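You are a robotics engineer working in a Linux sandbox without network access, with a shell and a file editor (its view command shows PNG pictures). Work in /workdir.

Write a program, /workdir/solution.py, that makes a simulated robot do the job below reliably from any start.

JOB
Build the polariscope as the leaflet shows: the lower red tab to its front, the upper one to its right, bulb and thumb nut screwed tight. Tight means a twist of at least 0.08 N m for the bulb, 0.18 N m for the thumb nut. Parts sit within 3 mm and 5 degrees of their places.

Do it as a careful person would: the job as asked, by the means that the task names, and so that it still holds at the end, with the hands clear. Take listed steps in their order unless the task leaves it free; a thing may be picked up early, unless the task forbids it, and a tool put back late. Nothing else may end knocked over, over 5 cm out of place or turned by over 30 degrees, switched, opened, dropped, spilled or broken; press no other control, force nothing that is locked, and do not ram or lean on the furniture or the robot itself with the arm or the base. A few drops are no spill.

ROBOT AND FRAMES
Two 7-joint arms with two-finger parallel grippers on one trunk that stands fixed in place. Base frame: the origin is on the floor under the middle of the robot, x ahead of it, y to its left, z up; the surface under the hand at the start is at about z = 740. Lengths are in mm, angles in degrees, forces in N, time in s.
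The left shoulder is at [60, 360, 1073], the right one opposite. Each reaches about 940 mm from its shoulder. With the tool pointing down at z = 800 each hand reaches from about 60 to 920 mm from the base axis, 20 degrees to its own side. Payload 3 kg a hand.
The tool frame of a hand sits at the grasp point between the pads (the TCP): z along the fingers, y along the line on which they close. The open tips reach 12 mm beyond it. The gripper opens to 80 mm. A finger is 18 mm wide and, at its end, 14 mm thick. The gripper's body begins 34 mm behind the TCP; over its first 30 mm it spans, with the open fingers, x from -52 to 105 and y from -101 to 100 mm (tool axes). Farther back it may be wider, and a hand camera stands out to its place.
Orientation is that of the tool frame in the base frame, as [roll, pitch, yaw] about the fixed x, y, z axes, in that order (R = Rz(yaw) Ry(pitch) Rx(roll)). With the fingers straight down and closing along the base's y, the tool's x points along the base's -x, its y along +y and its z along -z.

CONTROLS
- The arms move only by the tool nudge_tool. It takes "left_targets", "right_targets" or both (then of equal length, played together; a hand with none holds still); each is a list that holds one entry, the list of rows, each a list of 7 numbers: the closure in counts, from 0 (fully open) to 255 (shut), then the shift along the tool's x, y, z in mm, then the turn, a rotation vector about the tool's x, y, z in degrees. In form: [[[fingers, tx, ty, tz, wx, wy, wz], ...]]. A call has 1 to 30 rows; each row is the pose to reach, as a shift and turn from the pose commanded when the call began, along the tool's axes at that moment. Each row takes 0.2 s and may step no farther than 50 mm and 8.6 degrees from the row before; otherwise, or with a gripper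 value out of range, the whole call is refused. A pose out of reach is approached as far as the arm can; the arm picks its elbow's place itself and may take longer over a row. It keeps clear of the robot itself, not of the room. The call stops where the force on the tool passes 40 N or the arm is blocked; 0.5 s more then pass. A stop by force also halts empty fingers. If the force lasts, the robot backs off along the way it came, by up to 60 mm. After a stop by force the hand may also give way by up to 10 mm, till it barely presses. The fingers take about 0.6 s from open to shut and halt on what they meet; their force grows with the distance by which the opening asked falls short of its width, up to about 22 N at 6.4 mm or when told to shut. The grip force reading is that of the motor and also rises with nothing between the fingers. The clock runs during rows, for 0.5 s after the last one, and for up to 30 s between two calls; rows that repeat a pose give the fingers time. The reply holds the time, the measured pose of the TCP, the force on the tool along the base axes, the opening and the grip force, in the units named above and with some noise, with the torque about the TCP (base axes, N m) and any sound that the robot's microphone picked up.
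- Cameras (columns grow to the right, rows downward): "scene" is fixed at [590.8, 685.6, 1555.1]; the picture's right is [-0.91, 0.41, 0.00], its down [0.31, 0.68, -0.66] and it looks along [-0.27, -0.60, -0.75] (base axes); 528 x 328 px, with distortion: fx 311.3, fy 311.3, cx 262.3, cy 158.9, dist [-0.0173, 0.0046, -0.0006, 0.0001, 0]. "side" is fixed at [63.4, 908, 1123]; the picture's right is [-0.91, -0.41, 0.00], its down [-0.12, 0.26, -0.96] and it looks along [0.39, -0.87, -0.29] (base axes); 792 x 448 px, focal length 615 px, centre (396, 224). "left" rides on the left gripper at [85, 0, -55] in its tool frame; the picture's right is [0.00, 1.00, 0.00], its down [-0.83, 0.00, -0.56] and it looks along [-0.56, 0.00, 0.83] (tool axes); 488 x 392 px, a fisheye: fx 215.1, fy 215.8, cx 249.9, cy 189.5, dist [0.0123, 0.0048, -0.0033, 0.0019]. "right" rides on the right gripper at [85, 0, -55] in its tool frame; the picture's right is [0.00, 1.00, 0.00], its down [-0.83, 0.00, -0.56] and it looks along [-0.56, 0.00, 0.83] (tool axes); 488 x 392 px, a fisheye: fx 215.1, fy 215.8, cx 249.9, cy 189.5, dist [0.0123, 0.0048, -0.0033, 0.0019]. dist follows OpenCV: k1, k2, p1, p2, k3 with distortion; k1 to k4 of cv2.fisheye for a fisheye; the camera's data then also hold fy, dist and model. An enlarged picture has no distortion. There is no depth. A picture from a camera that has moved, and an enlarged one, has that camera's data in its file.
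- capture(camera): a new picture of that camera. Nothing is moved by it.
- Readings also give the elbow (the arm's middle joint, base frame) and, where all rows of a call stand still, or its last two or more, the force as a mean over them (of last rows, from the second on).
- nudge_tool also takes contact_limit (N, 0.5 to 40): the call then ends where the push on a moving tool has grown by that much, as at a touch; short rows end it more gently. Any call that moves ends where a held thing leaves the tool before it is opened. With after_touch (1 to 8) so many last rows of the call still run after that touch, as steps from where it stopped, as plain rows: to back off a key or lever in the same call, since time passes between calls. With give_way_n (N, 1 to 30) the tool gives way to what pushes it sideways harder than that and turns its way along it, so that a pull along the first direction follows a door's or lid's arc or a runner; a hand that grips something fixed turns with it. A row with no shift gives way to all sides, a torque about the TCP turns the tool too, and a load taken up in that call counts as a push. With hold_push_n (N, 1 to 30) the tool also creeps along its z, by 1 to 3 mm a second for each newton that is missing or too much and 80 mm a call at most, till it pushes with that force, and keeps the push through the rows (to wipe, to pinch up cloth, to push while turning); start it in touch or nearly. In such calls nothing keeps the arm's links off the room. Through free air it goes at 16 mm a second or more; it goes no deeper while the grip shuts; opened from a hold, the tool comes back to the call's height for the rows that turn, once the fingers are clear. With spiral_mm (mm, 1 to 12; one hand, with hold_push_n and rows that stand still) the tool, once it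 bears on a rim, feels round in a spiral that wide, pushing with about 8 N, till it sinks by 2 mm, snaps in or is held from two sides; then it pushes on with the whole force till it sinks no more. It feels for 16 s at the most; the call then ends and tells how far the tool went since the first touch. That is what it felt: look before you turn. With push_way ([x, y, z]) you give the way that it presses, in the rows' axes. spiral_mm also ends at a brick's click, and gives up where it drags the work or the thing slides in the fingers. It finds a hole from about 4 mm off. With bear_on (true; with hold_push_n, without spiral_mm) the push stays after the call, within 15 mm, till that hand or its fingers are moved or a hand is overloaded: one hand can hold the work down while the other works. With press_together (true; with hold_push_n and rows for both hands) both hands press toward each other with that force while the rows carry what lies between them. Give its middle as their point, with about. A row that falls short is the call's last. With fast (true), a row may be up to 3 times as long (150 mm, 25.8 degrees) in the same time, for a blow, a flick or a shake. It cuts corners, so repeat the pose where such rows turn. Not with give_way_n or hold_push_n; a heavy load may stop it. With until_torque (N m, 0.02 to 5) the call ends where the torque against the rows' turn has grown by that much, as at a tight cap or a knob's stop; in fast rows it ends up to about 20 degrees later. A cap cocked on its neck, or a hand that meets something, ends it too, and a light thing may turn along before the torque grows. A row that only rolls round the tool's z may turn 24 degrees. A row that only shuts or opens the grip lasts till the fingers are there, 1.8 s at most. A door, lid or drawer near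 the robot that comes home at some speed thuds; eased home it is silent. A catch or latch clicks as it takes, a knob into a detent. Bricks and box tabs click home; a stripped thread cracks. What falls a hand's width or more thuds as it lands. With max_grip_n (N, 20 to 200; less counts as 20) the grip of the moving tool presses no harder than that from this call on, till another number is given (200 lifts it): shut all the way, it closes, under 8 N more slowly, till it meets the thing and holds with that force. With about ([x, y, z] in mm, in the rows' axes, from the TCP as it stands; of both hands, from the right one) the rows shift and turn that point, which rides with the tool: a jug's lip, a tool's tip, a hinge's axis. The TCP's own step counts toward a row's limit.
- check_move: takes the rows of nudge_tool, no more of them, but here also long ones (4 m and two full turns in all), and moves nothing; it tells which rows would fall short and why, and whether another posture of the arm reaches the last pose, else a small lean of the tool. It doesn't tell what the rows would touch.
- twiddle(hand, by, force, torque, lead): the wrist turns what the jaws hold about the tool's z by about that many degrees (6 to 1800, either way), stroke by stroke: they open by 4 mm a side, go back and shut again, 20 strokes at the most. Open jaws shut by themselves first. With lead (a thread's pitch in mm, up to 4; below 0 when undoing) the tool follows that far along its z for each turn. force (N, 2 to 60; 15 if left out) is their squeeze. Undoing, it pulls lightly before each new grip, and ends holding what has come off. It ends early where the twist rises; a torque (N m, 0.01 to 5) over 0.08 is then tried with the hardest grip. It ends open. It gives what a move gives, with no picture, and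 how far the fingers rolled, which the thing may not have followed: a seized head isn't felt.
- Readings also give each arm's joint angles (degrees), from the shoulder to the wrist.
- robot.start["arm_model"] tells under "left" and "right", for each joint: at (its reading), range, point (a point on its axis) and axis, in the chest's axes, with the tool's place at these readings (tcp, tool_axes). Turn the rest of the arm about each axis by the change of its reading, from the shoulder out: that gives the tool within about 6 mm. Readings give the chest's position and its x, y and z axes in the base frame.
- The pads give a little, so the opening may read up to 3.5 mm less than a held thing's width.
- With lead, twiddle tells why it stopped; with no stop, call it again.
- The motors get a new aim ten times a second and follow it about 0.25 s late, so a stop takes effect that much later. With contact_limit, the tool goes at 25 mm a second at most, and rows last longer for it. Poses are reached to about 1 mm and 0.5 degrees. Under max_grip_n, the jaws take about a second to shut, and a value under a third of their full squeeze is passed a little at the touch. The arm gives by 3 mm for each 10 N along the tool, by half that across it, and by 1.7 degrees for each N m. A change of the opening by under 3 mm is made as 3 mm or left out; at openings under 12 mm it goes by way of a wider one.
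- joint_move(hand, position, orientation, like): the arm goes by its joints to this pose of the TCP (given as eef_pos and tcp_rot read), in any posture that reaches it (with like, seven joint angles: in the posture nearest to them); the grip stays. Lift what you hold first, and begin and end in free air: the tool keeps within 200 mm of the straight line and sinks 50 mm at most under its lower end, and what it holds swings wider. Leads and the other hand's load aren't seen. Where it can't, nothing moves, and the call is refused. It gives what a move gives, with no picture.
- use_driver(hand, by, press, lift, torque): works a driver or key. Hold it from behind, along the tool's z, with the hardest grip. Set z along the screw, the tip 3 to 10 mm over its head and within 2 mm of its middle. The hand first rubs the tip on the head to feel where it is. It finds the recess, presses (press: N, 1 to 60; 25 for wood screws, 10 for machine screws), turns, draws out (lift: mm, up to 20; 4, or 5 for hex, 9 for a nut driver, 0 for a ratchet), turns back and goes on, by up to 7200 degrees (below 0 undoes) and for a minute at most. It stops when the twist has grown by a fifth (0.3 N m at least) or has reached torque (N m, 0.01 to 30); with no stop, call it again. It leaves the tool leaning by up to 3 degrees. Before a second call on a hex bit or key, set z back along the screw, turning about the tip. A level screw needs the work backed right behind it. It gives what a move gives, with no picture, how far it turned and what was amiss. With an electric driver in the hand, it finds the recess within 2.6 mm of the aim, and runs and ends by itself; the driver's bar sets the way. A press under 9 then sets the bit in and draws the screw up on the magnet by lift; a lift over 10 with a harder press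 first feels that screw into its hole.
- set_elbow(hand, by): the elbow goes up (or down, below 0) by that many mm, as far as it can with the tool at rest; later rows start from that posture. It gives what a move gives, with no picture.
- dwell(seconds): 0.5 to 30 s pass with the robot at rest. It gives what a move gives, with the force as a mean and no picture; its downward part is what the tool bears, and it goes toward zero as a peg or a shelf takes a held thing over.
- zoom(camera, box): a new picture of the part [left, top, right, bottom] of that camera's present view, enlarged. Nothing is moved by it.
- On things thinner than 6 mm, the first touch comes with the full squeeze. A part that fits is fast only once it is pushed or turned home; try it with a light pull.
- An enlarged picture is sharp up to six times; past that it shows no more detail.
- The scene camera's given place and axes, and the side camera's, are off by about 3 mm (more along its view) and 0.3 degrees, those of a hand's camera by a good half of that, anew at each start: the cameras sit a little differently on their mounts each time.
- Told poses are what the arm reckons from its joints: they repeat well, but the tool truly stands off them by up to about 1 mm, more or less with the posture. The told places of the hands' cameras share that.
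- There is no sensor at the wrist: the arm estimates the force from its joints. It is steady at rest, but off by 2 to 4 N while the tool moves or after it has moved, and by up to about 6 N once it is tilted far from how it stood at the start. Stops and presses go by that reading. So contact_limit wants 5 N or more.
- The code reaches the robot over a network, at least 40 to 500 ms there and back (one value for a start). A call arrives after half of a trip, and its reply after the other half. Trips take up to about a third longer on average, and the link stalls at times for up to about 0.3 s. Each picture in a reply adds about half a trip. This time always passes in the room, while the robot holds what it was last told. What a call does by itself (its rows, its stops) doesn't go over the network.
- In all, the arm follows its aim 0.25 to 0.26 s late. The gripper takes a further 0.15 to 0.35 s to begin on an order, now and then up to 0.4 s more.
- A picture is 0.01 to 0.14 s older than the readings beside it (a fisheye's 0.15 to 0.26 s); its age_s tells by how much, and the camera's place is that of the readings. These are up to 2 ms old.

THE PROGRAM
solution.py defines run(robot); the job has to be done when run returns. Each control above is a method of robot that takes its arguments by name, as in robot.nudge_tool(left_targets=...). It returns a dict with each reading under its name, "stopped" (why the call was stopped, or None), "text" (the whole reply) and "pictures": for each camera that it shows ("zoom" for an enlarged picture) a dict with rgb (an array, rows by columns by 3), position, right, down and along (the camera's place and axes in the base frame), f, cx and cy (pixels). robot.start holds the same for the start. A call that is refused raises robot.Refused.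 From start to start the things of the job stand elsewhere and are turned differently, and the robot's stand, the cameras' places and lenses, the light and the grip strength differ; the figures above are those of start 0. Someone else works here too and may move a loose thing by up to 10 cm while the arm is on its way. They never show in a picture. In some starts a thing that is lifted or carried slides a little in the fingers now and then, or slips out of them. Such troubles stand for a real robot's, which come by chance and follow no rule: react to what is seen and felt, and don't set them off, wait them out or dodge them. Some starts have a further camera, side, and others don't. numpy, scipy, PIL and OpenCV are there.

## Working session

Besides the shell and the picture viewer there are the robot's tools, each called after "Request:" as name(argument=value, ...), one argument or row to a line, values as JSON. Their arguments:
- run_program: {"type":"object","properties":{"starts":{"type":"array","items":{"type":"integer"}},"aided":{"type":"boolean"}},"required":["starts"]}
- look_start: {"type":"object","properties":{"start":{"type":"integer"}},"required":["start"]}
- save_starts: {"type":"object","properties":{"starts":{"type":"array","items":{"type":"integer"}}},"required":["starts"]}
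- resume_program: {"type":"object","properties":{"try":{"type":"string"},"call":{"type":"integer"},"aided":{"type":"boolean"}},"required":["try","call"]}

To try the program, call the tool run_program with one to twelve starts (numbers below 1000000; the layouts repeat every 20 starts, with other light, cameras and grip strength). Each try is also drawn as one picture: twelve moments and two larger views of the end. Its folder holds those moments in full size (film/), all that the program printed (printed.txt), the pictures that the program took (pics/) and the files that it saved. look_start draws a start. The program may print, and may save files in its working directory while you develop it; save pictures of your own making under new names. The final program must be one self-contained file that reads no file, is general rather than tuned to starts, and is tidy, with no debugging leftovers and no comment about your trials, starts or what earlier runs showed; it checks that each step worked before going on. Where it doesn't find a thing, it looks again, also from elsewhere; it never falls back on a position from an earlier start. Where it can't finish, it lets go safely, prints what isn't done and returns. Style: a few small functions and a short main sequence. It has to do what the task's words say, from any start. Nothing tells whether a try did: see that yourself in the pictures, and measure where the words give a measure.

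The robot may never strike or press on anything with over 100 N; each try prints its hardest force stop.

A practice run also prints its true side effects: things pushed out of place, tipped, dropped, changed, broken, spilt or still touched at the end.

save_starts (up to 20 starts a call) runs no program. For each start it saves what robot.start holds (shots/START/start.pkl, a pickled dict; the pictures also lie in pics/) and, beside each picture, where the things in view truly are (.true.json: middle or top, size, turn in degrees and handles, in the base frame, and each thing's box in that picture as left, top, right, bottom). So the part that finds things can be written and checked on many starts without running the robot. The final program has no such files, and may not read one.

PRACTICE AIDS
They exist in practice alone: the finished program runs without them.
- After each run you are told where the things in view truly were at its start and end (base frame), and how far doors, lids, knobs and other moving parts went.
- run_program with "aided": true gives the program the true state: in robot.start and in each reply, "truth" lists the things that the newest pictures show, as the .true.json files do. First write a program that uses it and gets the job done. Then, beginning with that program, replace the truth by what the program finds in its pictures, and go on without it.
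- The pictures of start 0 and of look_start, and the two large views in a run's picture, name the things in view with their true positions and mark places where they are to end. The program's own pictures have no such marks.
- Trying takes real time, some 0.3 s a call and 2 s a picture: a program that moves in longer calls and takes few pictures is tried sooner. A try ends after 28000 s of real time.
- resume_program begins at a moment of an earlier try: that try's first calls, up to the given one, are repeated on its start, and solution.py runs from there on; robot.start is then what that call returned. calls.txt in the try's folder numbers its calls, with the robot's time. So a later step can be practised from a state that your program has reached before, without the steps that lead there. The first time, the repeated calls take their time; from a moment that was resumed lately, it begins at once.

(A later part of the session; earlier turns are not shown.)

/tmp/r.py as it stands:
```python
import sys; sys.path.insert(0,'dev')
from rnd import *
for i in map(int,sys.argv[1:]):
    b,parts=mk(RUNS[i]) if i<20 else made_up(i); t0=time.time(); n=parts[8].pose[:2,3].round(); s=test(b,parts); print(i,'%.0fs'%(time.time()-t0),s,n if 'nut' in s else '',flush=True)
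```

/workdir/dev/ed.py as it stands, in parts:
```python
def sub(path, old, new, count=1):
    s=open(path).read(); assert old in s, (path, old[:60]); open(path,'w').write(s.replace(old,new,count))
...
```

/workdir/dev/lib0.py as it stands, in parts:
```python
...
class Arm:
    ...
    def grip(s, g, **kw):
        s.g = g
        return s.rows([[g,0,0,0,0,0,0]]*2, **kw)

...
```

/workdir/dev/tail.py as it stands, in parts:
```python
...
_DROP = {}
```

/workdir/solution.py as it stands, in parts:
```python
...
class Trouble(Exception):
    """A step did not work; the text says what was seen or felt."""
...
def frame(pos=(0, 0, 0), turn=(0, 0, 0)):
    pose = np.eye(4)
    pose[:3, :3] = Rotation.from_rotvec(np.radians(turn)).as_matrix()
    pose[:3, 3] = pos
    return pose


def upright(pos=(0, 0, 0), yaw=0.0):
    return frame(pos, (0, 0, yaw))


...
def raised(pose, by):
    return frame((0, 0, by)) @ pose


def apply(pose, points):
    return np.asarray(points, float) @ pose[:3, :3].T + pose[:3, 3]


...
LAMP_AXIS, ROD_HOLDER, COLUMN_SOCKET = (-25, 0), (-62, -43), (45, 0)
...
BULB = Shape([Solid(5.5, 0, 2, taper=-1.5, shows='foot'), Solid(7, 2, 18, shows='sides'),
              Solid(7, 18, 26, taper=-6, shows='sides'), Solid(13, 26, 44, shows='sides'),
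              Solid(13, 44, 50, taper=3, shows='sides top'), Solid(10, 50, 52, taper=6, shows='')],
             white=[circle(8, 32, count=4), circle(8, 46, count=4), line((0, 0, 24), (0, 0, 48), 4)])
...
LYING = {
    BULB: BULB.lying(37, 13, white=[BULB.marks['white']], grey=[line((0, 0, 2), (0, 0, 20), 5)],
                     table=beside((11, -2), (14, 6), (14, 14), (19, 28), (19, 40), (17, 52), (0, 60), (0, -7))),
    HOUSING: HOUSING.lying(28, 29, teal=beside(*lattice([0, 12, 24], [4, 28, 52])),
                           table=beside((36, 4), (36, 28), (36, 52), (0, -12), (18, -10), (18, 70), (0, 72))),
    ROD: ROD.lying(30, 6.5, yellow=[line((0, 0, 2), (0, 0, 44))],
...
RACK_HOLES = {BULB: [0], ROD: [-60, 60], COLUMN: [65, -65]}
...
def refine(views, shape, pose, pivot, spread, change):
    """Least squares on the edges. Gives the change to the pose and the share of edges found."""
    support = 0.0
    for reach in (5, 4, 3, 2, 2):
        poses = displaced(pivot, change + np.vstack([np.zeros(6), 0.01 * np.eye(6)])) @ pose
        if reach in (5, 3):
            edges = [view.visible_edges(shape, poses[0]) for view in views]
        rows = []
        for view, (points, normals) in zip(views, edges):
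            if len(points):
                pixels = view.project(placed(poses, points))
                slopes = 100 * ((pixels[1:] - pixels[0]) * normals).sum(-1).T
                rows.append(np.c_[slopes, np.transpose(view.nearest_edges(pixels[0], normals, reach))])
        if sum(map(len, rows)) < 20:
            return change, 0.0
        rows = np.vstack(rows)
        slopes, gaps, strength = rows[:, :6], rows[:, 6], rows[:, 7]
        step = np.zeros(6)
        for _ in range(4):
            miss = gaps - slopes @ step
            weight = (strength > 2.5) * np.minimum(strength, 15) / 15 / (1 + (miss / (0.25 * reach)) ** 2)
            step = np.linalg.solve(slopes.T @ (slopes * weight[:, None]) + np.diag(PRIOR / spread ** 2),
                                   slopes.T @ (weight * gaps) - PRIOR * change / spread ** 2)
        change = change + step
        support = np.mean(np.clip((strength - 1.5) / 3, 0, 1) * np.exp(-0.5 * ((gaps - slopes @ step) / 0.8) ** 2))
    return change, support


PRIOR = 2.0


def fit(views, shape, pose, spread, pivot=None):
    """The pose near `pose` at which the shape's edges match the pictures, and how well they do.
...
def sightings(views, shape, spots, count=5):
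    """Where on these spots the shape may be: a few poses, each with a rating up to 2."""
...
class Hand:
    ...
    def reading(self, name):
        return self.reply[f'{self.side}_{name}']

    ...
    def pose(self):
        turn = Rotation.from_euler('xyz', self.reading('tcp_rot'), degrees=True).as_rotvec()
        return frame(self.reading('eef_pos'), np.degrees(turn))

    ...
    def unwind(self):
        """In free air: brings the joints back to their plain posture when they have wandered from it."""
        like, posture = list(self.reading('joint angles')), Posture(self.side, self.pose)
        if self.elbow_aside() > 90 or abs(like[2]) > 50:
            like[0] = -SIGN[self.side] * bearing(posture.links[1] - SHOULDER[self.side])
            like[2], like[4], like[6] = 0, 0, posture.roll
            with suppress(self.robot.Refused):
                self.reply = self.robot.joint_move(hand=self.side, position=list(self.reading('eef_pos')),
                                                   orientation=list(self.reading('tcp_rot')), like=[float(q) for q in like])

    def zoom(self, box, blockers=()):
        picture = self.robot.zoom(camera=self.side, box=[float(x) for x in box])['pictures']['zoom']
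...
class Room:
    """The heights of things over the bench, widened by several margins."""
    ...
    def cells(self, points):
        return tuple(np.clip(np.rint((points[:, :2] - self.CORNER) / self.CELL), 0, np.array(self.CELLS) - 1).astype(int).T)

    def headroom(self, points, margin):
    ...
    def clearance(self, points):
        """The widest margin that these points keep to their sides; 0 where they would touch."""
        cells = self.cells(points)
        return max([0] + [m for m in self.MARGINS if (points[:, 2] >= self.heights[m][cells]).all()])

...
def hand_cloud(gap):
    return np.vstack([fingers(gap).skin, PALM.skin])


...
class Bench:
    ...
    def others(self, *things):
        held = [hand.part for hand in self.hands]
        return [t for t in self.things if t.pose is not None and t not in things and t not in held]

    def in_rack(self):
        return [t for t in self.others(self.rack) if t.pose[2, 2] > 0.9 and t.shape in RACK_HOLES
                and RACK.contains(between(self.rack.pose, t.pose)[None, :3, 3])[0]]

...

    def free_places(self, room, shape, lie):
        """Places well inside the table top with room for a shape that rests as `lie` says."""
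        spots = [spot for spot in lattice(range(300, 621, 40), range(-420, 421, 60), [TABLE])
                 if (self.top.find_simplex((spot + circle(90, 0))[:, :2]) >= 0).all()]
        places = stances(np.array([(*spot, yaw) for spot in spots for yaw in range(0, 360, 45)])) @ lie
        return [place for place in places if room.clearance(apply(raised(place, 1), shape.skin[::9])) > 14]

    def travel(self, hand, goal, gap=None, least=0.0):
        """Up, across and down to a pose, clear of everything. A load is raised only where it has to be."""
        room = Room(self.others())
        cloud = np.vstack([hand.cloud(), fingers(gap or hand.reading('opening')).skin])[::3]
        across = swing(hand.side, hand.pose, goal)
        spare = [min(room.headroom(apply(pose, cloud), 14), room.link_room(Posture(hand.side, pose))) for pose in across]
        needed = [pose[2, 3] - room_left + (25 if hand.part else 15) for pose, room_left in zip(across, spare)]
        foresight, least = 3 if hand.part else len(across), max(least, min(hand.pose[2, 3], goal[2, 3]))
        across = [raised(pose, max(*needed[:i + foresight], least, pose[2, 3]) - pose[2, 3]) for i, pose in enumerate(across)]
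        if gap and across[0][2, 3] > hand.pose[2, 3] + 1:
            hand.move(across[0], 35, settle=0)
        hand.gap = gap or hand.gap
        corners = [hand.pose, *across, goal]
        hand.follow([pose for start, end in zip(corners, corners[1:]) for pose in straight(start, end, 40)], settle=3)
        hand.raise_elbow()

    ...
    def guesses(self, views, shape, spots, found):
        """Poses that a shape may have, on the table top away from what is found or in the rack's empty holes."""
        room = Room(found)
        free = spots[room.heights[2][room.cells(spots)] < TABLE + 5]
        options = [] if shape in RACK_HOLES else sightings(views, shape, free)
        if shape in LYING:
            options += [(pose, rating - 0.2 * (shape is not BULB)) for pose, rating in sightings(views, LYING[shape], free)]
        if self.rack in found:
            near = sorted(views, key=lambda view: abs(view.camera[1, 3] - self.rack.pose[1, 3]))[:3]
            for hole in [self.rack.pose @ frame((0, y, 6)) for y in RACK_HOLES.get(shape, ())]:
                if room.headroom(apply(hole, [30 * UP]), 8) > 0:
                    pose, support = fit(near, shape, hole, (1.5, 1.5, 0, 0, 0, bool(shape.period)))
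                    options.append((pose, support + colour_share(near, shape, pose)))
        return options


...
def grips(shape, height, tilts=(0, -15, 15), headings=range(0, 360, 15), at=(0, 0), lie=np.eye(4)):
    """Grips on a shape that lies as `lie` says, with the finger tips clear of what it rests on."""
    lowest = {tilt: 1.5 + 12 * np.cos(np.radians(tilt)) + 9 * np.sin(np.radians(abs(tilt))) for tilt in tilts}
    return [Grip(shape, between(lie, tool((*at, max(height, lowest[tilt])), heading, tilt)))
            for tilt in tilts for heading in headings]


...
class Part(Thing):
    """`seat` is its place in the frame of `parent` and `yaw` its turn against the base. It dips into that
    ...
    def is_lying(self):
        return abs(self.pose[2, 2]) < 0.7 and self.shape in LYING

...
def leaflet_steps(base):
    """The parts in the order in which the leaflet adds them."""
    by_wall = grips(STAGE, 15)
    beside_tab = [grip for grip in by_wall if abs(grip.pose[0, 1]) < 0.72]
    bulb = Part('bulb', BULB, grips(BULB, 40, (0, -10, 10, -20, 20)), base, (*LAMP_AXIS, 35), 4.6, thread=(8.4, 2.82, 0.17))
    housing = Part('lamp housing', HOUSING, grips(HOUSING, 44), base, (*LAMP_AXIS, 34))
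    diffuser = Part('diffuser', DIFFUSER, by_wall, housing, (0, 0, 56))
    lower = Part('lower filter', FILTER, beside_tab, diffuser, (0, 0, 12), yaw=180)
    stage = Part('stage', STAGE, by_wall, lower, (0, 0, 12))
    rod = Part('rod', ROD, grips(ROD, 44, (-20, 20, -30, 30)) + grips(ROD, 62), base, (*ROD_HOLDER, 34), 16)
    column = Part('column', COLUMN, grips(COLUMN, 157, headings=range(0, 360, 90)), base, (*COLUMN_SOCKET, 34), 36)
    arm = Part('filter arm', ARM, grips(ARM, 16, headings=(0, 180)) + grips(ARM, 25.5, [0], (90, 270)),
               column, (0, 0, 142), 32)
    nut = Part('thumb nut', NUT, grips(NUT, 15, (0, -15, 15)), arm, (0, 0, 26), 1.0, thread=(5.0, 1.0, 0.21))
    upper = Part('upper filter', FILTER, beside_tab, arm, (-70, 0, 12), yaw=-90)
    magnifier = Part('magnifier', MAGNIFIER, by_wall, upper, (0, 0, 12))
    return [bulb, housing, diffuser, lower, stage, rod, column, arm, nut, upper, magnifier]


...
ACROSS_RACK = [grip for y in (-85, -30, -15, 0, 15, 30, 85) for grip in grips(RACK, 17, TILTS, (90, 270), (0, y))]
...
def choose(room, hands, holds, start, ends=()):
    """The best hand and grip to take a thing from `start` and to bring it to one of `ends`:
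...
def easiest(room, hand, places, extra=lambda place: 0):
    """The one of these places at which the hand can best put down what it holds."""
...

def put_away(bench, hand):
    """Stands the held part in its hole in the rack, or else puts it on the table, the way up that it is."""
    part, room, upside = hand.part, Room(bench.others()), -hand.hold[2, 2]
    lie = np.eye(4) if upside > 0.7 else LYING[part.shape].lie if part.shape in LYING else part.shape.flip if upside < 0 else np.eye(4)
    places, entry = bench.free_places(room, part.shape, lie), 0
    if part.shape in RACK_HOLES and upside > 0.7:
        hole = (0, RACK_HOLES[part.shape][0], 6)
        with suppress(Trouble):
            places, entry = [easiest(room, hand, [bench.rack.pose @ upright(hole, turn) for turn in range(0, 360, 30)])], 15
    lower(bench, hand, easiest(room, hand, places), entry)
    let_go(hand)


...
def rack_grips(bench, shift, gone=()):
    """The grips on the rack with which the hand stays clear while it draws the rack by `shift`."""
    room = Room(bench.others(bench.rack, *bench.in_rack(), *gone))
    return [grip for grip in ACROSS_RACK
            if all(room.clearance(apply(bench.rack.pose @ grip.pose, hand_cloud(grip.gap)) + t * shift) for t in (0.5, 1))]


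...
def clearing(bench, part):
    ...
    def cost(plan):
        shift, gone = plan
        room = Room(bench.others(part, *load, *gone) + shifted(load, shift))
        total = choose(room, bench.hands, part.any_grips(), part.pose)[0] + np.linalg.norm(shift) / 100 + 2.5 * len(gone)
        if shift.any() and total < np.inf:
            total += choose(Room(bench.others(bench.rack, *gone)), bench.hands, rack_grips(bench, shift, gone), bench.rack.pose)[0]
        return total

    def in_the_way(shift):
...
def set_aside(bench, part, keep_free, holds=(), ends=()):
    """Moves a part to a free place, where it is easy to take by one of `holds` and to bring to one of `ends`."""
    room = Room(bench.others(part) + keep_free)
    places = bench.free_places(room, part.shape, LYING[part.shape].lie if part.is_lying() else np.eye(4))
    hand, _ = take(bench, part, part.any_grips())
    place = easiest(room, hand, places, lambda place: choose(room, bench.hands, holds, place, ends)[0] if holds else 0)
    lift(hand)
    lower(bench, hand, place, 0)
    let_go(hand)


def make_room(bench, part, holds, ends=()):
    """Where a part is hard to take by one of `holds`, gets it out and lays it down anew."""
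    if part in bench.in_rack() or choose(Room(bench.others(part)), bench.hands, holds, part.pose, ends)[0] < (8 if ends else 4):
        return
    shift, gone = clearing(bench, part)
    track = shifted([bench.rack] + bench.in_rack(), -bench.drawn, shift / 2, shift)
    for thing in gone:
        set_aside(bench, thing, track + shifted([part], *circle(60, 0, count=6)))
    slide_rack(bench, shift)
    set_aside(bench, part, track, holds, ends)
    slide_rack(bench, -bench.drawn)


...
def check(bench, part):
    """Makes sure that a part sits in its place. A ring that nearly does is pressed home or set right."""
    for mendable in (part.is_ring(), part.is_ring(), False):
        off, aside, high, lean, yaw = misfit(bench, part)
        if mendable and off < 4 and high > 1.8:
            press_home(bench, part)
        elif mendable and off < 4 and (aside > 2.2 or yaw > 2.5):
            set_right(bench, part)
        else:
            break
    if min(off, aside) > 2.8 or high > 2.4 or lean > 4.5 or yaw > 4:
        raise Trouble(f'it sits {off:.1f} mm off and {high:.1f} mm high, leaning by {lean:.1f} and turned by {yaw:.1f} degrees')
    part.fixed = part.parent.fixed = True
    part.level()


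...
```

```bash
cd /workdir && cat dev/moved.py; ls runs | sed 's/_start.*//' | uniq -c | tr '\n' ' '; for r in 024 025 026 027 028 031; do echo == $r; python3 dev/moved.py $r 2>&1 | tail -15; done; awk 'length>122 {print FILENAME": "FNR": "length}' src/*.py
```

```text
from show import *
for d in sorted(sum([glob.glob('runs/%s_*'%a) for a in sys.argv[1:]],[])):
    L=log(d); first={}; out=[]; seen=set()
    for e in L:
        for t in e.get('truth') or []:
            n=t['name']; c=np.array(t['centre'])
            if 'polarising' in n: continue
            if n not in first: first[n]=(c,t['yaw'])
            c0,y0=first[n]
            if n not in seen and np.linalg.norm(c-c0)>(8 if 'base' not in n else 2.5):
                seen.add(n)
                if abs(c[2]-c0[2])<2: out.append('%s #%d %s y%d'%(n,e['n'],(c-c0)[:2].round(),wrap(t['yaw']-y0)))
    print(d[5:],out, [e['text'] for e in L if e['kind']=='trouble' and e['name']=='install'])
      1 002       1 003       1 004       1 005       1 006       1 007       1 008       1 009       1 010       1 011       2 012       1 013      10 014      10 015       1 016       1 017       1 018       1 019       1 020       1 021       2 022       6 023       8 024       8 025       1 026       4 027       8 028       1 029       1 030       8 031       1 032 == 024
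024_start11 ['bulb #31 [-197.  151.] y3', 'sample bag #81 [  8. 125.] y13'] []
024_start12 ['sample bag #93 [  8. 125.] y13'] []
024_start2 ['bulb #30 [ 11. -25.] y-124', 'sample bag #98 [  8. 125.] y13'] []
024_start4 ['sample bag #153 [  8. 125.] y13', 'magnifier ring #252 [-27.  60.] y11'] ['it slipped out of the fingers']
024_start6 ['sample bag #80 [  8. 125.] y13', 'filter arm #178 [16. 77.] y-2'] ['the fingers shut to 0.0 mm on the filter arm', 'it sits 3.2 mm off and -0.1 mm high, leaning by 0.9 and turned by 1.0 degrees']
024_start7 ['sample bag #75 [  8. 125.] y13'] []
024_start8 ['bulb #32 [-122.   55.] y-178', 'sample bag #87 [  8. 125.] y13'] []
024_start9 ['sample bag #64 [  8. 125.] y13', 'thumb nut #191 [20. 59.] y9'] ['it slipped out of the fingers', 'the upper filter is not where it was']
== 025
025_start13 ['conoscope rod #29 [ -1. -18.] y0', 'bulb #29 [  0. -18.] y0', 'parts rack #29 [  0. -18.] y0'] ['the bulb is not where it was', 'the bulb is not where it was', 'no hand has room to take the bulb', 'no hand has room to take the bulb', 'no hand has room to take the bulb', 'no hand has room to take the bulb']
025_start14 [] ['no hand has room to take the bulb', 'no hand has room to take the bulb', 'no hand has room to take the bulb', 'no hand has room to take the bulb', 'no hand has room to take the bulb', 'no hand has room to take the bulb']
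025_start15 ['bulb #32 [-122.   74.] y-150', 'sample bag #96 [  8. 125.] y13'] []
025_start16 ['bulb #31 [-19. -30.] y-21', 'sample bag #80 [  8. 125.] y13'] ['it sits 1.3 mm off and 2.8 mm high, leaning by 3.0 and turned by 0.0 degrees', 'the upper filter does not show', 'the upper filter does not show', 'the upper filter does not show', 'the upper filter does not show', 'the upper filter does not show']
025_start18 ['bulb #33 [-121. -401.] y6', 'sample bag #135 [  8. 125.] y13'] []
025_start19 ['conoscope rod #29 [-20.  77.] y0', 'square column #29 [-20.  77.] y0', 'parts rack #29 [-21.  77.] y0', 'bulb #41 [-129. -208.] y68', 'sample bag #127 [  8. 125.] y13'] ['no hand has room to take the bulb']
025_start4 ['lamp housing #77 [-76. 101.] y88'] ['it slipped out of the fingers', 'the lamp housing is not where it was', 'the lamp housing is not where it was', 'the lamp housing is not where it was', 'the lamp housing is not where it was', 'the lamp housing is not where it was']
025_start9 ['sample bag #59 [  8. 125.] y13', 'thumb nut #173 [-45. -70.] y4'] ['the thumb nut is not where it was']
== 026
Traceback (most recent call last):
  File "/workdir/dev/moved.py", line 3, in <module>
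    L=log(d); first={}; out=[]; seen=set()
  File "/workdir/dev/data.py", line 5, in log
    return pickle.load(open(glob.glob(d+'/**/log.pkl',recursive=True)[0],'rb'))
                            ~~~~~~~~~~~~~~~~~~~~~~~~~~~~~~~~~~~~~~~~~^^^
IndexError: list index out of range
== 027
Traceback (most recent call last):
  File "/workdir/dev/moved.py", line 3, in <module>
    L=log(d); first={}; out=[]; seen=set()
  File "/workdir/dev/data.py", line 5, in log
    return pickle.load(open(glob.glob(d+'/**/log.pkl',recursive=True)[0],'rb'))
                            ~~~~~~~~~~~~~~~~~~~~~~~~~~~~~~~~~~~~~~~~~^^^
IndexError: list index out of range
== 028
028_start1 ['bulb #31 [   9. -252.] y154'] ['the right arm did not get there (stopped in row 6 (right hand): the arm was blocked; the commanded pose is now the measured one)']
028_start13 ['sample bag #160 [  8. 125.] y13'] []
028_start14 ['thumb nut #20 [-18.  61.] y0', 'conoscope rod #42 [-39. -93.] y0', 'square column #42 [-39. -93.] y0', 'parts rack #42 [-38. -93.] y0', 'bulb #53 [-235.   55.] y45', 'sample bag #110 [  8. 125.] y13', 'filter arm #224 [-23.  15.] y5'] ['the thumb nut is not where it was']
028_start16 ['bulb #31 [ 57. -43.] y-66', 'sample bag #80 [  8. 125.] y13'] []
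028_start19 ['conoscope rod #30 [   1. -140.] y0', 'square column #30 [   0. -140.] y0', 'parts rack #30 [   0. -140.] y0', 'bulb #42 [-212. -196.] y113', 'sample bag #129 [  8. 125.] y13'] ['the bulb is not where it was', 'it sits 3.1 mm off and 0.3 mm high, leaning by 0.4 and turned by 0.0 degrees', 'the upper filter is not where it was', 'the magnifier is not where it was', 'the magnifier is not where it was', 'the magnifier is not where it was', 'the magnifier is not where it was', 'the magnifier is not where it was']
028_start3 ['sample bag #63 [  8. 125.] y13', 'magnifier ring #245 [-5. 79.] y-3'] ['the magnifier is not where it was']
028_start4 ['lamp housing #64 [-71.  -6.] y0', 'square column #166 [-1. -9.] y-2', 'parts rack #166 [ -4. -10.] y-2', 'sample bag #210 [  8. 125.] y13'] ['the lamp housing is not where it was', 'it does not show in the fingers', 'the rod is not where it was']
028_start5 ['conoscope rod #28 [-14. -14.] y0', 'square column #28 [-14. -14.] y0', 'parts rack #28 [-14. -14.] y0', 'bulb #40 [-145. -121.] y110', 'sample bag #99 [  8. 125.] y13'] ['it sits 3.6 mm off and 0.1 mm high, leaning by 0.9 and turned by 1.7 degrees']
== 031
031_start1 ['bulb #33 [ 141. -262.] y-116', 'sample bag #105 [  8. 125.] y13'] []
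031_start20 ['bulb #33 [ 181. -296.] y-98', 'sample bag #109 [  8. 125.] y13'] []
031_start22 ['bulb #31 [  41. -106.] y-124', 'sample bag #102 [  8. 125.] y13'] ['it slipped out of the fingers', 'it slipped out of the fingers']
031_start26 ['sample bag #81 [  8. 125.] y13'] ['it slipped out of the fingers']
031_start27 ['sample bag #77 [  8. 125.] y13'] []
031_start30 ['conoscope rod #28 [ 42. -42.] y-1', 'square column #28 [ 43. -42.] y-1', 'parts rack #28 [ 43. -42.] y-1', 'bulb #39 [-130.  260.] y-41', 'sample bag #119 [  8. 125.] y13'] []
031_start37 ['sample bag #111 [  8. 125.] y13'] []
031_start39 ['conoscope rod #30 [   1. -141.] y0', 'square column #30 [   0. -141.] y0', 'parts rack #30 [   0. -141.] y0', 'bulb #44 [-213. -255.] y113', 'sample bag #120 [  8. 125.] y13'] []
src/d_hand.py: 151: 124
src/e_bench.py: 20: 124
src/e_bench.py: 103: 126
src/e_bench.py: 182: 124
src/f_job.py: 60: 124
src/f_job.py: 185: 135
src/f_job.py: 190: 124
src/f_job.py: 201: 123
src/f_job.py: 227: 131
src/f_job.py: 260: 128
src/f_job.py: 435: 128
```

```bash
cd /workdir && cat dev/ed.py dev/build.sh && cp -r src /tmp/src_032 && cat > /tmp/e1.py <<'EOF'
import sys; sys.path.insert(0,'/workdir/dev')
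from ed import *
sub(F,'''def put_away(bench, hand):
    """Stands the held part in its hole in the rack, or else puts it on the table, the way up that it is."""
    part, room, upside = hand.part, Room(bench.others()), -hand.hold[2, 2]
    lie = np.eye(4) if upside > 0.7 else LYING[part.shape].lie if part.shape in LYING else part.shape.flip if upside < 0 else np.eye(4)
    places, entry = bench.free_places(room, part.shape, lie), 0
    if part.shape in RACK_HOLES and upside > 0.7:
        hole = (0, RACK_HOLES[part.shape][0], 6)
        with suppress(Trouble):
            places, entry = [easiest(room, hand, [bench.rack.pose @ upright(hole, turn) for turn in range(0, 360, 30)])], 15
''','''def put_away(bench, hand):
    """Stands the held part in its hole in the rack, or else puts it on the table, the way up that it is."""
    shape, room, upward = hand.part.shape, Room(bench.others()), -hand.hold[2, 2]
    places, entry = bench.free_places(room, shape, upward), 0
    if shape in RACK_HOLES and upward > 0.7:
        in_hole = [bench.rack.pose @ upright((0, RACK_HOLES[shape][0], 6), turn) for turn in range(0, 360, 30)]
        with suppress(Trouble):
            places, entry = [easiest(room, hand, in_hole)], 15
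''')
sub(F,'''    places = bench.free_places(room, part.shape, LYING[part.shape].lie if part.is_lying() else np.eye(4))
''','''    places = bench.free_places(room, part.shape, part.pose[2, 2])
''')
sub(E,'''    def free_places(self, room, shape, lie):
        """Places well inside the table top with room for a shape that rests as `lie` says."""
''','''    def free_places(self, room, shape, upward):
        """Places well inside the table top with room for a shape whose axis points up by so much."""
        lie = LYING[shape].lie if shape in LYING and abs(upward) < 0.7 else shape.flip if upward < 0 else shape.lie
''')
sub(C,'''PRIOR = 2.0


def fit''','''def fit''')
sub(C,'''    support = 0.0
    for reach in (5, 4, 3, 2, 2):''','''    support, stiffness = 0.0, 2 / spread ** 2
    for reach in (5, 4, 3, 2, 2):''')
sub(C,'''np.diag(PRIOR / spread ** 2),
                                   slopes.T @ (weight * gaps) - PRIOR * change / spread ** 2)''','''np.diag(stiffness),
                                   slopes.T @ (weight * gaps) - stiffness * change)''')
sub(F,'''        if shift.any() and total < np.inf:
            total += choose(Room(bench.others(bench.rack, *gone)), bench.hands, rack_grips(bench, shift, gone), bench.rack.pose)[0]
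''','''        if shift.any() and total < np.inf:
            room = Room(bench.others(bench.rack, *gone))
            total += choose(room, bench.hands, rack_grips(bench, shift, gone), bench.rack.pose)[0]
''')
sub(F,'''    if part in bench.in_rack() or choose(Room(bench.others(part)), bench.hands, holds, part.pose, ends)[0] < (8 if ends else 4):
        return
''','''    cost = choose(Room(bench.others(part)), bench.hands, holds, part.pose, ends)[0]
    if part in bench.in_rack() or cost < (8 if ends else 4):
        return
''')
sub(F,'''        raise Trouble(f'it sits {off:.1f} mm off and {high:.1f} mm high, leaning by {lean:.1f} and turned by {yaw:.1f} degrees')
''','''        raise Trouble(f'it sits {off:.1f} mm off and {high:.1f} mm high, '
                      f'leaning by {lean:.1f} and turned by {yaw:.1f} degrees')
''')
sub(E,'''        across = [raised(pose, max(*needed[:i + foresight], least, pose[2, 3]) - pose[2, 3]) for i, pose in enumerate(across)]
''','''        across = [raised(pose, max(max(*needed[:i + foresight], least) - pose[2, 3], 0)) for i, pose in enumerate(across)]
''')
sub(F,'''    bulb = Part('bulb', BULB, grips(BULB, 40, (0, -10, 10, -20, 20)), base, (*LAMP_AXIS, 35), 4.6, thread=(8.4, 2.82, 0.17))
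''','''    bulb = Part('bulb', BULB, grips(BULB, 40, (0, -10, 10, -20, 20)), base, (*LAMP_AXIS, 35), 4.6,
                thread=(8.4, 2.82, 0.17))
''')
sub(E,'''        return tuple(np.clip(np.rint((points[:, :2] - self.CORNER) / self.CELL), 0, np.array(self.CELLS) - 1).astype(int).T)
''','''        cells = np.rint((points[:, :2] - self.CORNER) / self.CELL)
        return tuple(np.clip(cells, 0, np.array(self.CELLS) - 1).astype(int).T)
''')
sub(E,'''            options += [(pose, rating - 0.2 * (shape is not BULB)) for pose, rating in sightings(views, LYING[shape], free)]
''','''            unlikely = 0.2 * (shape is not BULB)
            options += [(pose, rating - unlikely) for pose, rating in sightings(views, LYING[shape], free)]
''')
sub(D,'''                self.reply = self.robot.joint_move(hand=self.side, position=list(self.reading('eef_pos')),
                                                   orientation=list(self.reading('tcp_rot')), like=[float(q) for q in like])
''','''                self.reply = self.robot.joint_move(hand=self.side, position=list(self.reading('eef_pos')),
                                                   orientation=list(self.reading('tcp_rot')),
                                                   like=[float(q) for q in like])
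''')
sub(F,'''    return [grip for grip in ACROSS_RACK
            if all(room.clearance(apply(bench.rack.pose @ grip.pose, hand_cloud(grip.gap)) + t * shift) for t in (0.5, 1))]
''','''    poses = [frame(t * shift) @ bench.rack.pose for t in (0.5, 1)]
    return [grip for grip in ACROSS_RACK
            if all(room.clearance(apply(pose @ grip.pose, hand_cloud(grip.gap))) for pose in poses)]
''')
EOF
python3 /tmp/e1.py && sh dev/build.sh && python3 -c "import solution" && awk 'length>120 {print FILENAME": "FNR": "length}' src/*.py; python3 -m pyflakes solution.py 2>&1 | head; grep -n "free_places" dev/*.py /tmp/r.py
```

```text
def sub(path, old, new, count=1):
    s=open(path).read(); assert old in s, (path, old[:60]); open(path,'w').write(s.replace(old,new,count))
def subre(path, start, end, new):
    s=open(path).read(); i=s.index(start); j=s.index(end,i+1) if end else len(s); open(path,'w').write(s[:i]+new+s[j:])
A,B,C,D,E,F=['/workdir/src/'+n+'.py' for n in 'a_geom b_shapes c_vision d_hand e_bench f_job'.split()]
cd /workdir; cat src/[a-h]_*.py > solution.py; [ "$1" = final ] || cat dev/tail.py >> solution.py; python3 -c "import ast;ast.parse(open('solution.py').read())"
src/c_vision.py: 202: 122
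src/d_hand.py: 63: 121
src/e_bench.py: 102: 121
src/e_bench.py: 105: 122
src/f_job.py: 77: 121
src/f_job.py: 78: 122
src/f_job.py: 175: 121
src/f_job.py: 226: 121
python3.13: No module named pyflakes
```

```bash
cd /workdir && cat >> dev/tail.py <<'EOF'
_RANDOM_DROPS = 0
_run2 = run
def run(robot):
    if _RANDOM_DROPS:
        rng = np.random.default_rng(int(robot.start['pictures']['left']['rgb'][::37, ::41].sum()))
        names = ['bulb', 'lamp housing', 'diffuser', 'lower filter', 'stage', 'rod', 'column', 'filter arm', 'thumb nut', 'upper filter', 'magnifier']
        _DROP.update({str(n): round(rng.uniform(0.15, 0.9), 2) for n in rng.choice(names, _RANDOM_DROPS, replace=False)}); print(_DROP)
    _run2(robot)
EOF
sed -i 's/^_RANDOM_DROPS = 0/_RANDOM_DROPS = 4/' dev/tail.py && sh dev/build.sh
```

```text
(no output)
```

Request:
run_program(
  starts=[42,43,46,47,48,51],
  aided=true,
)

```text
start 42: the program ran to its end; ended at 1069 s after 401 calls; force stops 0; side effects: none; picture: runs/033_start42/film.png
truly, at the start (base frame, mm): lamp housing middle [653.0, 8.0, 771.0], turned -174.0 degrees; diffuser ring middle [435.0, 276.0, 749.0], turned 65.0 degrees; polarising filter middle [594.0, 299.0, 749.0], turned 65.0 degrees; stage ring middle [613.0, 126.0, 746.0], turned 96.0 degrees; conoscope rod middle [624.0, -289.0, 779.0], turned -87.0 degrees; square column middle [617.0, -164.0, 833.0], turned -87.0 degrees; filter arm middle [620.0, 403.0, 753.0], turned -78.0 degrees; polarising filter middle [363.0, 109.0, 749.0], turned -82.0 degrees; magnifier ring middle [352.0, -27.0, 746.0], turned 84.0 degrees; bulb middle [452.0, -143.0, 753.0], turned -101.0 degrees; thumb nut middle [549.0, -268.0, 748.0], turned -155.0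 degrees; parts rack middle [620.0, -229.0, 750.0], turned -87.0 degrees; leaflet middle [811.0, -63.0, 873.0], turned -93.0 degrees; polariscope base middle [520.0, -30.0, 775.0], turned -90.0 degrees; wipe box middle [860.0, -550.0, 770.0], turned -94.0 degrees
truly, at the end (base frame, mm): lamp housing middle [494.0, -29.0, 805.0], turned 35.0 degrees; diffuser ring middle [494.0, -29.0, 839.0], turned 34.0 degrees; polarising filter middle [488.0, -29.0, 851.0], turned -90.0 degrees; stage ring middle [495.0, -30.0, 860.0], turned 80.0 degrees; conoscope rod middle [457.0, -72.0, 807.0], turned -75.0 degrees; square column middle [564.0, -30.0, 861.0], turned -90.0 degrees; filter arm middle [521.0, -29.0, 929.0], turned -90.0 degrees; polarising filter middle [424.0, 31.0, 763.0], turned -78.0 degrees; magnifier ring middle [352.0, -27.0, 746.0], turned 84.0 degrees; bulb middle [494.0, -30.0, 801.0], turned -50.0 degrees; thumb nut middle [563.0, -30.0, 950.0], turned 45.0 degrees; parts rack middle [620.0, -229.0, 750.0], turned -87.0 degrees
{'lamp housing': 0.7, 'lower filter': 0.65, 'upper filter': 0.49, 'filter arm': 0.45}
lamp housing: DROPPED
lower filter: DROPPED
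filter arm: DROPPED
upper filter: the upper filter is not where it was
upper filter: the upper filter is not where it was
upper filter: the upper filter is not where it was
upper filter: the upper filter is not where it was
upper filter: the upper filter is not where it was
upper filter: the upper filter is not where it was
upper filter: the upper filter is not where it was
Not done: upper filter, magnifier

start 43: the program ran to its end; ended at 992 s after 370 calls; force stops 0; side effects: none; picture: runs/033_start43/film.png
truly, at the start (base frame, mm): lamp housing middle [712.0, 78.0, 771.0], turned -90.0 degrees; diffuser ring middle [686.0, 215.0, 749.0], turned -24.0 degrees; polarising filter middle [644.0, -11.0, 749.0], turned 173.0 degrees; stage ring middle [443.0, 200.0, 746.0], turned 118.0 degrees; conoscope rod middle [596.0, -425.0, 779.0], turned -74.0 degrees; square column middle [560.0, -305.0, 833.0], turned -74.0 degrees; filter arm middle [342.0, 196.0, 753.0], turned -160.0 degrees; polarising filter middle [539.0, 30.0, 749.0], turned -58.0 degrees; magnifier ring middle [397.0, -419.0, 746.0], turned 168.0 degrees; bulb middle [579.0, -368.0, 772.0], turned -74.0 degrees; thumb nut middle [458.0, -492.0, 748.0], turned -70.0 degrees; parts rack middle [579.0, -368.0, 750.0], turned -74.0 degrees; polariscope base middle [520.0, -130.0, 775.0], turned -90.0 degrees; leaflet middle [799.0, -220.0, 873.0], turned -89.0 degrees; sample bag middle [842.0, 265.0, 750.0], turned -96.0 degrees
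truly, at the end (base frame, mm): lamp housing middle [494.0, -130.0, 805.0], turned -105.0 degrees; diffuser ring middle [494.0, -130.0, 839.0], turned -53.0 degrees; polarising filter middle [600.0, 66.0, 749.0], turned -115.0 degrees; stage ring middle [494.0, -130.0, 860.0], turned 108.0 degrees; conoscope rod middle [458.0, -173.0, 807.0], turned 95.0 degrees; square column middle [523.0, -205.0, 777.0], turned 173.0 degrees; filter arm middle [342.0, 196.0, 753.0], turned -160.0 degrees; polarising filter middle [488.0, -130.0, 851.0], turned -90.0 degrees; magnifier ring middle [397.0, -419.0, 746.0], turned 168.0 degrees; bulb middle [495.0, -130.0, 801.0], turned -122.0 degrees; thumb nut middle [458.0, -492.0, 748.0], turned -70.0 degrees; parts rack middle [579.0, -370.0, 750.0], turned -73.0 degrees; polariscope base middle [520.0, -130.0, 775.0], turned -90.0 degrees
{'column': 0.43, 'lower filter': 0.59, 'rod': 0.57, 'bulb': 0.65}
bulb: DROPPED
bulb: the bulb is not where it was
lower filter: DROPPED
rod: DROPPED
column: DROPPED
column: the column is not where it was
column: the column is not where it was
column: the column is not where it was
column: the column is not where it was
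column: the column is not where it was
column: the column is not where it was
Not done: column, filter arm, thumb nut, upper filter, magnifier

start 46: the program ran to its end; ended at 946 s after 368 calls; force stops 0; side effects: none; picture: runs/033_start46/film.png
truly, at the start (base frame, mm): lamp housing middle [660.0, 167.0, 771.0], turned -17.0 degrees; diffuser ring middle [669.0, 258.0, 749.0], turned -161.0 degrees; polarising filter middle [508.0, 163.0, 749.0], turned -108.0 degrees; stage ring middle [550.0, 306.0, 746.0], turned -87.0 degrees; conoscope rod middle [601.0, -224.0, 779.0], turned -103.0 degrees; square column middle [629.0, -102.0, 833.0], turned -103.0 degrees; filter arm middle [702.0, 360.0, 753.0], turned 74.0 degrees; polarising filter middle [417.0, -39.0, 749.0], turned -141.0 degrees; magnifier ring middle [734.0, -253.0, 746.0], turned -28.0 degrees; bulb middle [614.0, -166.0, 772.0], turned -103.0 degrees; thumb nut middle [483.0, -360.0, 748.0], turned 137.0 degrees; parts rack middle [614.0, -166.0, 750.0], turned -103.0 degrees; polariscope base middle [620.0, 20.0, 775.0], turned -90.0 degrees; leaflet middle [856.0, 67.0, 873.0], turned -90.0 degrees
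truly, at the end (base frame, mm): 
{'upper filter': 0.3, 'thumb nut': 0.71, 'lamp housing': 0.64, 'rod': 0.27}
lamp housing: DROPPED
lamp housing: it lies the other way up
stage: it slipped out of the fingers
rod: DROPPED
thumb nut: DROPPED
thumb nut: it is not in sight
thumb nut: the thumb nut is not where it was
thumb nut: the thumb nut is not where it was
thumb nut: the thumb nut is not where it was
thumb nut: the thumb nut is not where it was
thumb nut: the thumb nut is not where it was
Not done: thumb nut, upper filter, magnifier

start 47: the program ran to its end; ended at 685 s after 261 calls; force stops 0; side effects: none; picture: runs/033_start47/film.png
truly, at the start (base frame, mm): lamp housing middle [439.0, -50.0, 771.0], turned -48.0 degrees; diffuser ring middle [679.0, 177.0, 749.0], turned 159.0 degrees; polarising filter middle [447.0, 180.0, 749.0], turned -164.0 degrees; stage ring middle [438.0, 356.0, 746.0], turned -101.0 degrees; conoscope rod middle [698.0, -267.0, 779.0], turned -79.0 degrees; square column middle [675.0, -144.0, 833.0], turned -79.0 degrees; filter arm middle [659.0, 454.0, 753.0], turned 58.0 degrees; polarising filter middle [516.0, -191.0, 749.0], turned 142.0 degrees; magnifier ring middle [675.0, -401.0, 746.0], turned 43.0 degrees; bulb middle [687.0, -208.0, 772.0], turned -79.0 degrees; thumb nut middle [512.0, -354.0, 748.0], turned 1.0 degrees; polariscope base middle [620.0, 20.0, 775.0], turned -90.0 degrees; leaflet middle [879.0, 6.0, 873.0], turned -84.0 degrees; parts rack middle [687.0, -208.0, 750.0], turned -79.0 degrees
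truly, at the end (base frame, mm): lamp housing middle [595.0, 20.0, 805.0], turned -37.0 degrees; diffuser ring middle [595.0, 20.0, 839.0], turned -143.0 degrees; polarising filter middle [447.0, 180.0, 749.0], turned -164.0 degrees; stage ring middle [595.0, 20.0, 861.0], turned -131.0 degrees; conoscope rod middle [558.0, -24.0, 807.0], turned 14.0 degrees; square column middle [687.0, -98.0, 827.0], turned -82.0 degrees; filter arm middle [659.0, 454.0, 753.0], turned 58.0 degrees; polarising filter middle [589.0, 20.0, 852.0], turned -90.0 degrees; magnifier ring middle [675.0, -401.0, 746.0], turned 43.0 degrees; bulb middle [595.0, 20.0, 801.0], turned -122.0 degrees; thumb nut middle [512.0, -354.0, 748.0], turned 1.0 degrees
{'column': 0.47, 'diffuser': 0.49, 'lamp housing': 0.59, 'magnifier': 0.48}
lamp housing: DROPPED
diffuser: DROPPED
column: DROPPED
column: the column is not where it was
column: the column is not where it was
column: the column is not where it was
column: the column is not where it was
column: the column is not where it was
column: the column is not where it was
Not done: column, filter arm, thumb nut, upper filter, magnifier

start 48: the program ran to its end; ended at 989 s after 402 calls; force stops 0; side effects: none; picture: runs/033_start48/film.png
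truly, at the start (base frame, mm): lamp housing middle [614.0, 248.0, 771.0], turned -109.0 degrees; diffuser ring middle [371.0, 107.0, 749.0], turned 4.0 degrees; polarising filter middle [518.0, 202.0, 749.0], turned 9.0 degrees; stage ring middle [641.0, 139.0, 746.0], turned 91.0 degrees; conoscope rod middle [600.0, -275.0, 779.0], turned -90.0 degrees; square column middle [600.0, -150.0, 833.0], turned -90.0 degrees; filter arm middle [404.0, 313.0, 753.0], turned -104.0 degrees; polarising filter middle [607.0, -392.0, 749.0], turned 162.0 degrees; magnifier ring middle [406.0, -360.0, 746.0], turned 151.0 degrees; bulb middle [519.0, -123.0, 753.0], turned -137.0 degrees; thumb nut middle [485.0, -240.0, 748.0], turned 78.0 degrees; polariscope base middle [570.0, 20.0, 775.0], turned -90.0 degrees; parts rack middle [600.0, -215.0, 750.0], turned -90.0 degrees; leaflet middle [817.0, 9.0, 873.0], turned -83.0 degrees
truly, at the end (base frame, mm): lamp housing middle [544.0, 20.0, 805.0], turned 5.0 degrees; diffuser ring middle [544.0, 19.0, 839.0], turned 19.0 degrees; polarising filter middle [543.0, 14.0, 936.0], turned -2.0 degrees; stage ring middle [544.0, 20.0, 860.0], turned 31.0 degrees; conoscope rod middle [507.0, -23.0, 807.0], turned -76.0 degrees; square column middle [613.0, 20.0, 861.0], turned -90.0 degrees; filter arm middle [570.0, 20.0, 928.0], turned -90.0 degrees; polarising filter middle [538.0, 19.0, 851.0], turned -90.0 degrees; magnifier ring middle [544.0, 21.0, 945.0], turned -164.0 degrees; bulb middle [544.0, 20.0, 801.0], turned -31.0 degrees; thumb nut middle [612.0, 20.0, 950.0], turned -96.0 degrees; parts rack middle [600.0, -215.0, 750.0], turned -90.0 degrees
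{'upper filter': 0.81, 'diffuser': 0.22, 'column': 0.25, 'lamp housing': 0.71}
lamp housing: DROPPED
diffuser: DROPPED
column: DROPPED
upper filter: DROPPED

start 51: the program ran to its end; ended at 994 s after 407 calls; force stops 0; side effects: none; picture: runs/033_start51/film.png
truly, at the start (base frame, mm): lamp housing middle [507.0, 212.0, 771.0], turned -117.0 degrees; diffuser ring middle [592.0, 95.0, 749.0], turned 68.0 degrees; polarising filter middle [340.0, 94.0, 749.0], turned 8.0 degrees; stage ring middle [398.0, 225.0, 746.0], turned 48.0 degrees; conoscope rod middle [613.0, -346.0, 779.0], turned -84.0 degrees; square column middle [600.0, -222.0, 833.0], turned -84.0 degrees; filter arm middle [646.0, 216.0, 753.0], turned 94.0 degrees; polarising filter middle [503.0, -366.0, 749.0], turned 81.0 degrees; magnifier ring middle [321.0, -206.0, 746.0], turned 135.0 degrees; bulb middle [537.0, -150.0, 753.0], turned -93.0 degrees; thumb nut middle [438.0, -217.0, 748.0], turned 109.0 degrees; parts rack middle [607.0, -286.0, 750.0], turned -84.0 degrees; polariscope base middle [520.0, -30.0, 775.0], turned -90.0 degrees; leaflet middle [788.0, -148.0, 873.0], turned -83.0 degrees; sample bag middle [842.0, 365.0, 750.0], turned -96.0 degrees; wipe box middle [860.0, -550.0, 770.0], turned -94.0 degrees
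truly, at the end (base frame, mm): lamp housing middle [494.0, -30.0, 805.0], turned -146.0 degrees; diffuser ring middle [494.0, -31.0, 839.0], turned 98.0 degrees; polarising filter middle [493.0, -35.0, 936.0], turned 0.0 degrees; stage ring middle [495.0, -30.0, 861.0], turned 50.0 degrees; conoscope rod middle [457.0, -73.0, 807.0], turned 86.0 degrees; square column middle [564.0, -30.0, 861.0], turned -90.0 degrees; filter arm middle [520.0, -29.0, 928.0], turned -90.0 degrees; polarising filter middle [488.0, -30.0, 852.0], turned -90.0 degrees; magnifier ring middle [493.0, -28.0, 945.0], turned 108.0 degrees; bulb middle [494.0, -30.0, 801.0], turned -48.0 degrees; thumb nut middle [562.0, -30.0, 950.0], turned -71.0 degrees; parts rack middle [607.0, -286.0, 750.0], turned -84.0 degrees
{'stage': 0.6, 'thumb nut': 0.47, 'rod': 0.74, 'magnifier': 0.8}
lamp housing: the lamp housing is not where it was
stage: DROPPED
rod: DROPPED
thumb nut: DROPPED
magnifier: DROPPED
```

```bash
cd /workdir && ls runs/033_start42 runs/033_start42/film | head -40; cat dev/show.py | head -70
```

```text
runs/033_start42:
calls.txt
film
film.png
log.pkl
pics
printed.txt
solution.py

runs/033_start42/film:
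00_0s.png
01_55s.png
02_78s.png
03_119s.png
04_174s.png
05_247s.png
06_328s.png
07_459s.png
08_635s.png
09_831s.png
10_926s.png
11_1069s.png
from plan import *
FLAT_RING_SHAPE=STAGE
def last(k=None):
    ds=sorted(glob.glob('runs/*'),key=lambda d:(int(d[5:8]),int(d.split('start')[1])))
    return ds[-1] if k is None else [d for d in ds if d.endswith('_start'+k) or d[5:]==k][-1]
def mkview(e):
    bl=[(globals()[s] if isinstance(s,str) else fingers(s),p) for s,p in e['blockers']]
    return View(dict(rgb=cv2.imdecode(e['jpg'],1),f=e['f'],cx=e['c'][0],cy=e['c'][1]),e['camera'],bl)
def terr(e):
    best=None
    for t in e['truth'] or []:
        k,p=true_pose(t)
        if k and SH.get(k) is globals().get(e['shape']):
            d=e['after'][:3,3]-p[:3,3]
            if best is None or np.linalg.norm(d)<np.linalg.norm(best): best=d
    return best
def trace(d,lo=0,hi=1e9,calls=False):
    L=log(d); k=-1
    for e in L:
        k+=e['kind']=='fit'
        if not lo<=e['n']<=hi: continue
        if e['kind']=='enter' and e['name'] in('turn_over','press_home','put_away','install','set_right','set_aside','pass_over','screw'): print('#%d t%.0f'%(e['n'],e['t']),e['name'],*e['what'])
        if e['kind']=='trouble' and e['name']=='install': print('  TROUBLE',e['text'])
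        if e['kind']=='fit' and e['support']>=max(x['support'] for x in L if x['kind']=='fit' and x['n']==e['n']):
            ch=between(e['before'],e['after']); te=terr(e)
            print('  f%d #%d %s s%.2f d%s r%s'%(k,e['n'],e['shape'],e['support'],(e['after']-e['before'])[:3,3].round(1),turn_of(ch).round(1)),'' if te is None else 'err%s'%te.round(1))
        if e['kind']=='call':
            r=e['reply']; a=e['args']; side='left' if 'left_targets' in a else 'right'
            opts={x:v for x,v in a.items() if 'targets' not in x and x!='push_way'}
            if e['name']=='nudge_tool' and (calls or r['stopped'] and 'contact_limit' not in a or 'spiral_mm' in a):
                print('   #%d'%e['n'],side[0],len(a[side+'_targets'][0]),opts or '',r[side+'_eef_pos'],'F',r[side+'_wrist_force'],'Tz',r[side+'_ft_torque'][2],'o',r[side+'_opening'],(r['stopped'] or '')[:70])
def sheet(d,idx,cols=5,size=330):
    F=[e for e in log(d) if e['kind']=='fit']; ims=[]
    for k in idx:
        if k>=len(F): break
        e=F[k]; v=mkview(e); sh=globals().get(e['shape']) or Pads(40)
        im=cv2.resize(overlay(v,[(sh,e['after'])],1.0),(size,size),interpolation=cv2.INTER_AREA); cv2.putText(im,'%d %s %.2f'%(k,e['shape'],e['support']),(3,16),0,.5,(255,255,0),1); ims.append(im)
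    grid(ims,min(cols,len(ims)),'pics/sheet.png')
if __name__=='__main__':
    a=sys.argv[1:]; d=last(a[1] if len(a)>1 and a[1]!='-' else None); n=[int(x) for x in a[2:]]
    if a[0] in 'tc': print(d); trace(d,*n[:2],**({'calls':True} if a[0]=='c' else {}))
    if a[0]=='s': sheet(d,n,size=330 if len(n)>6 else 520,cols=5 if len(n)>6 else 3)
    if a[0]=='r': sheet(d,range(*n))
```

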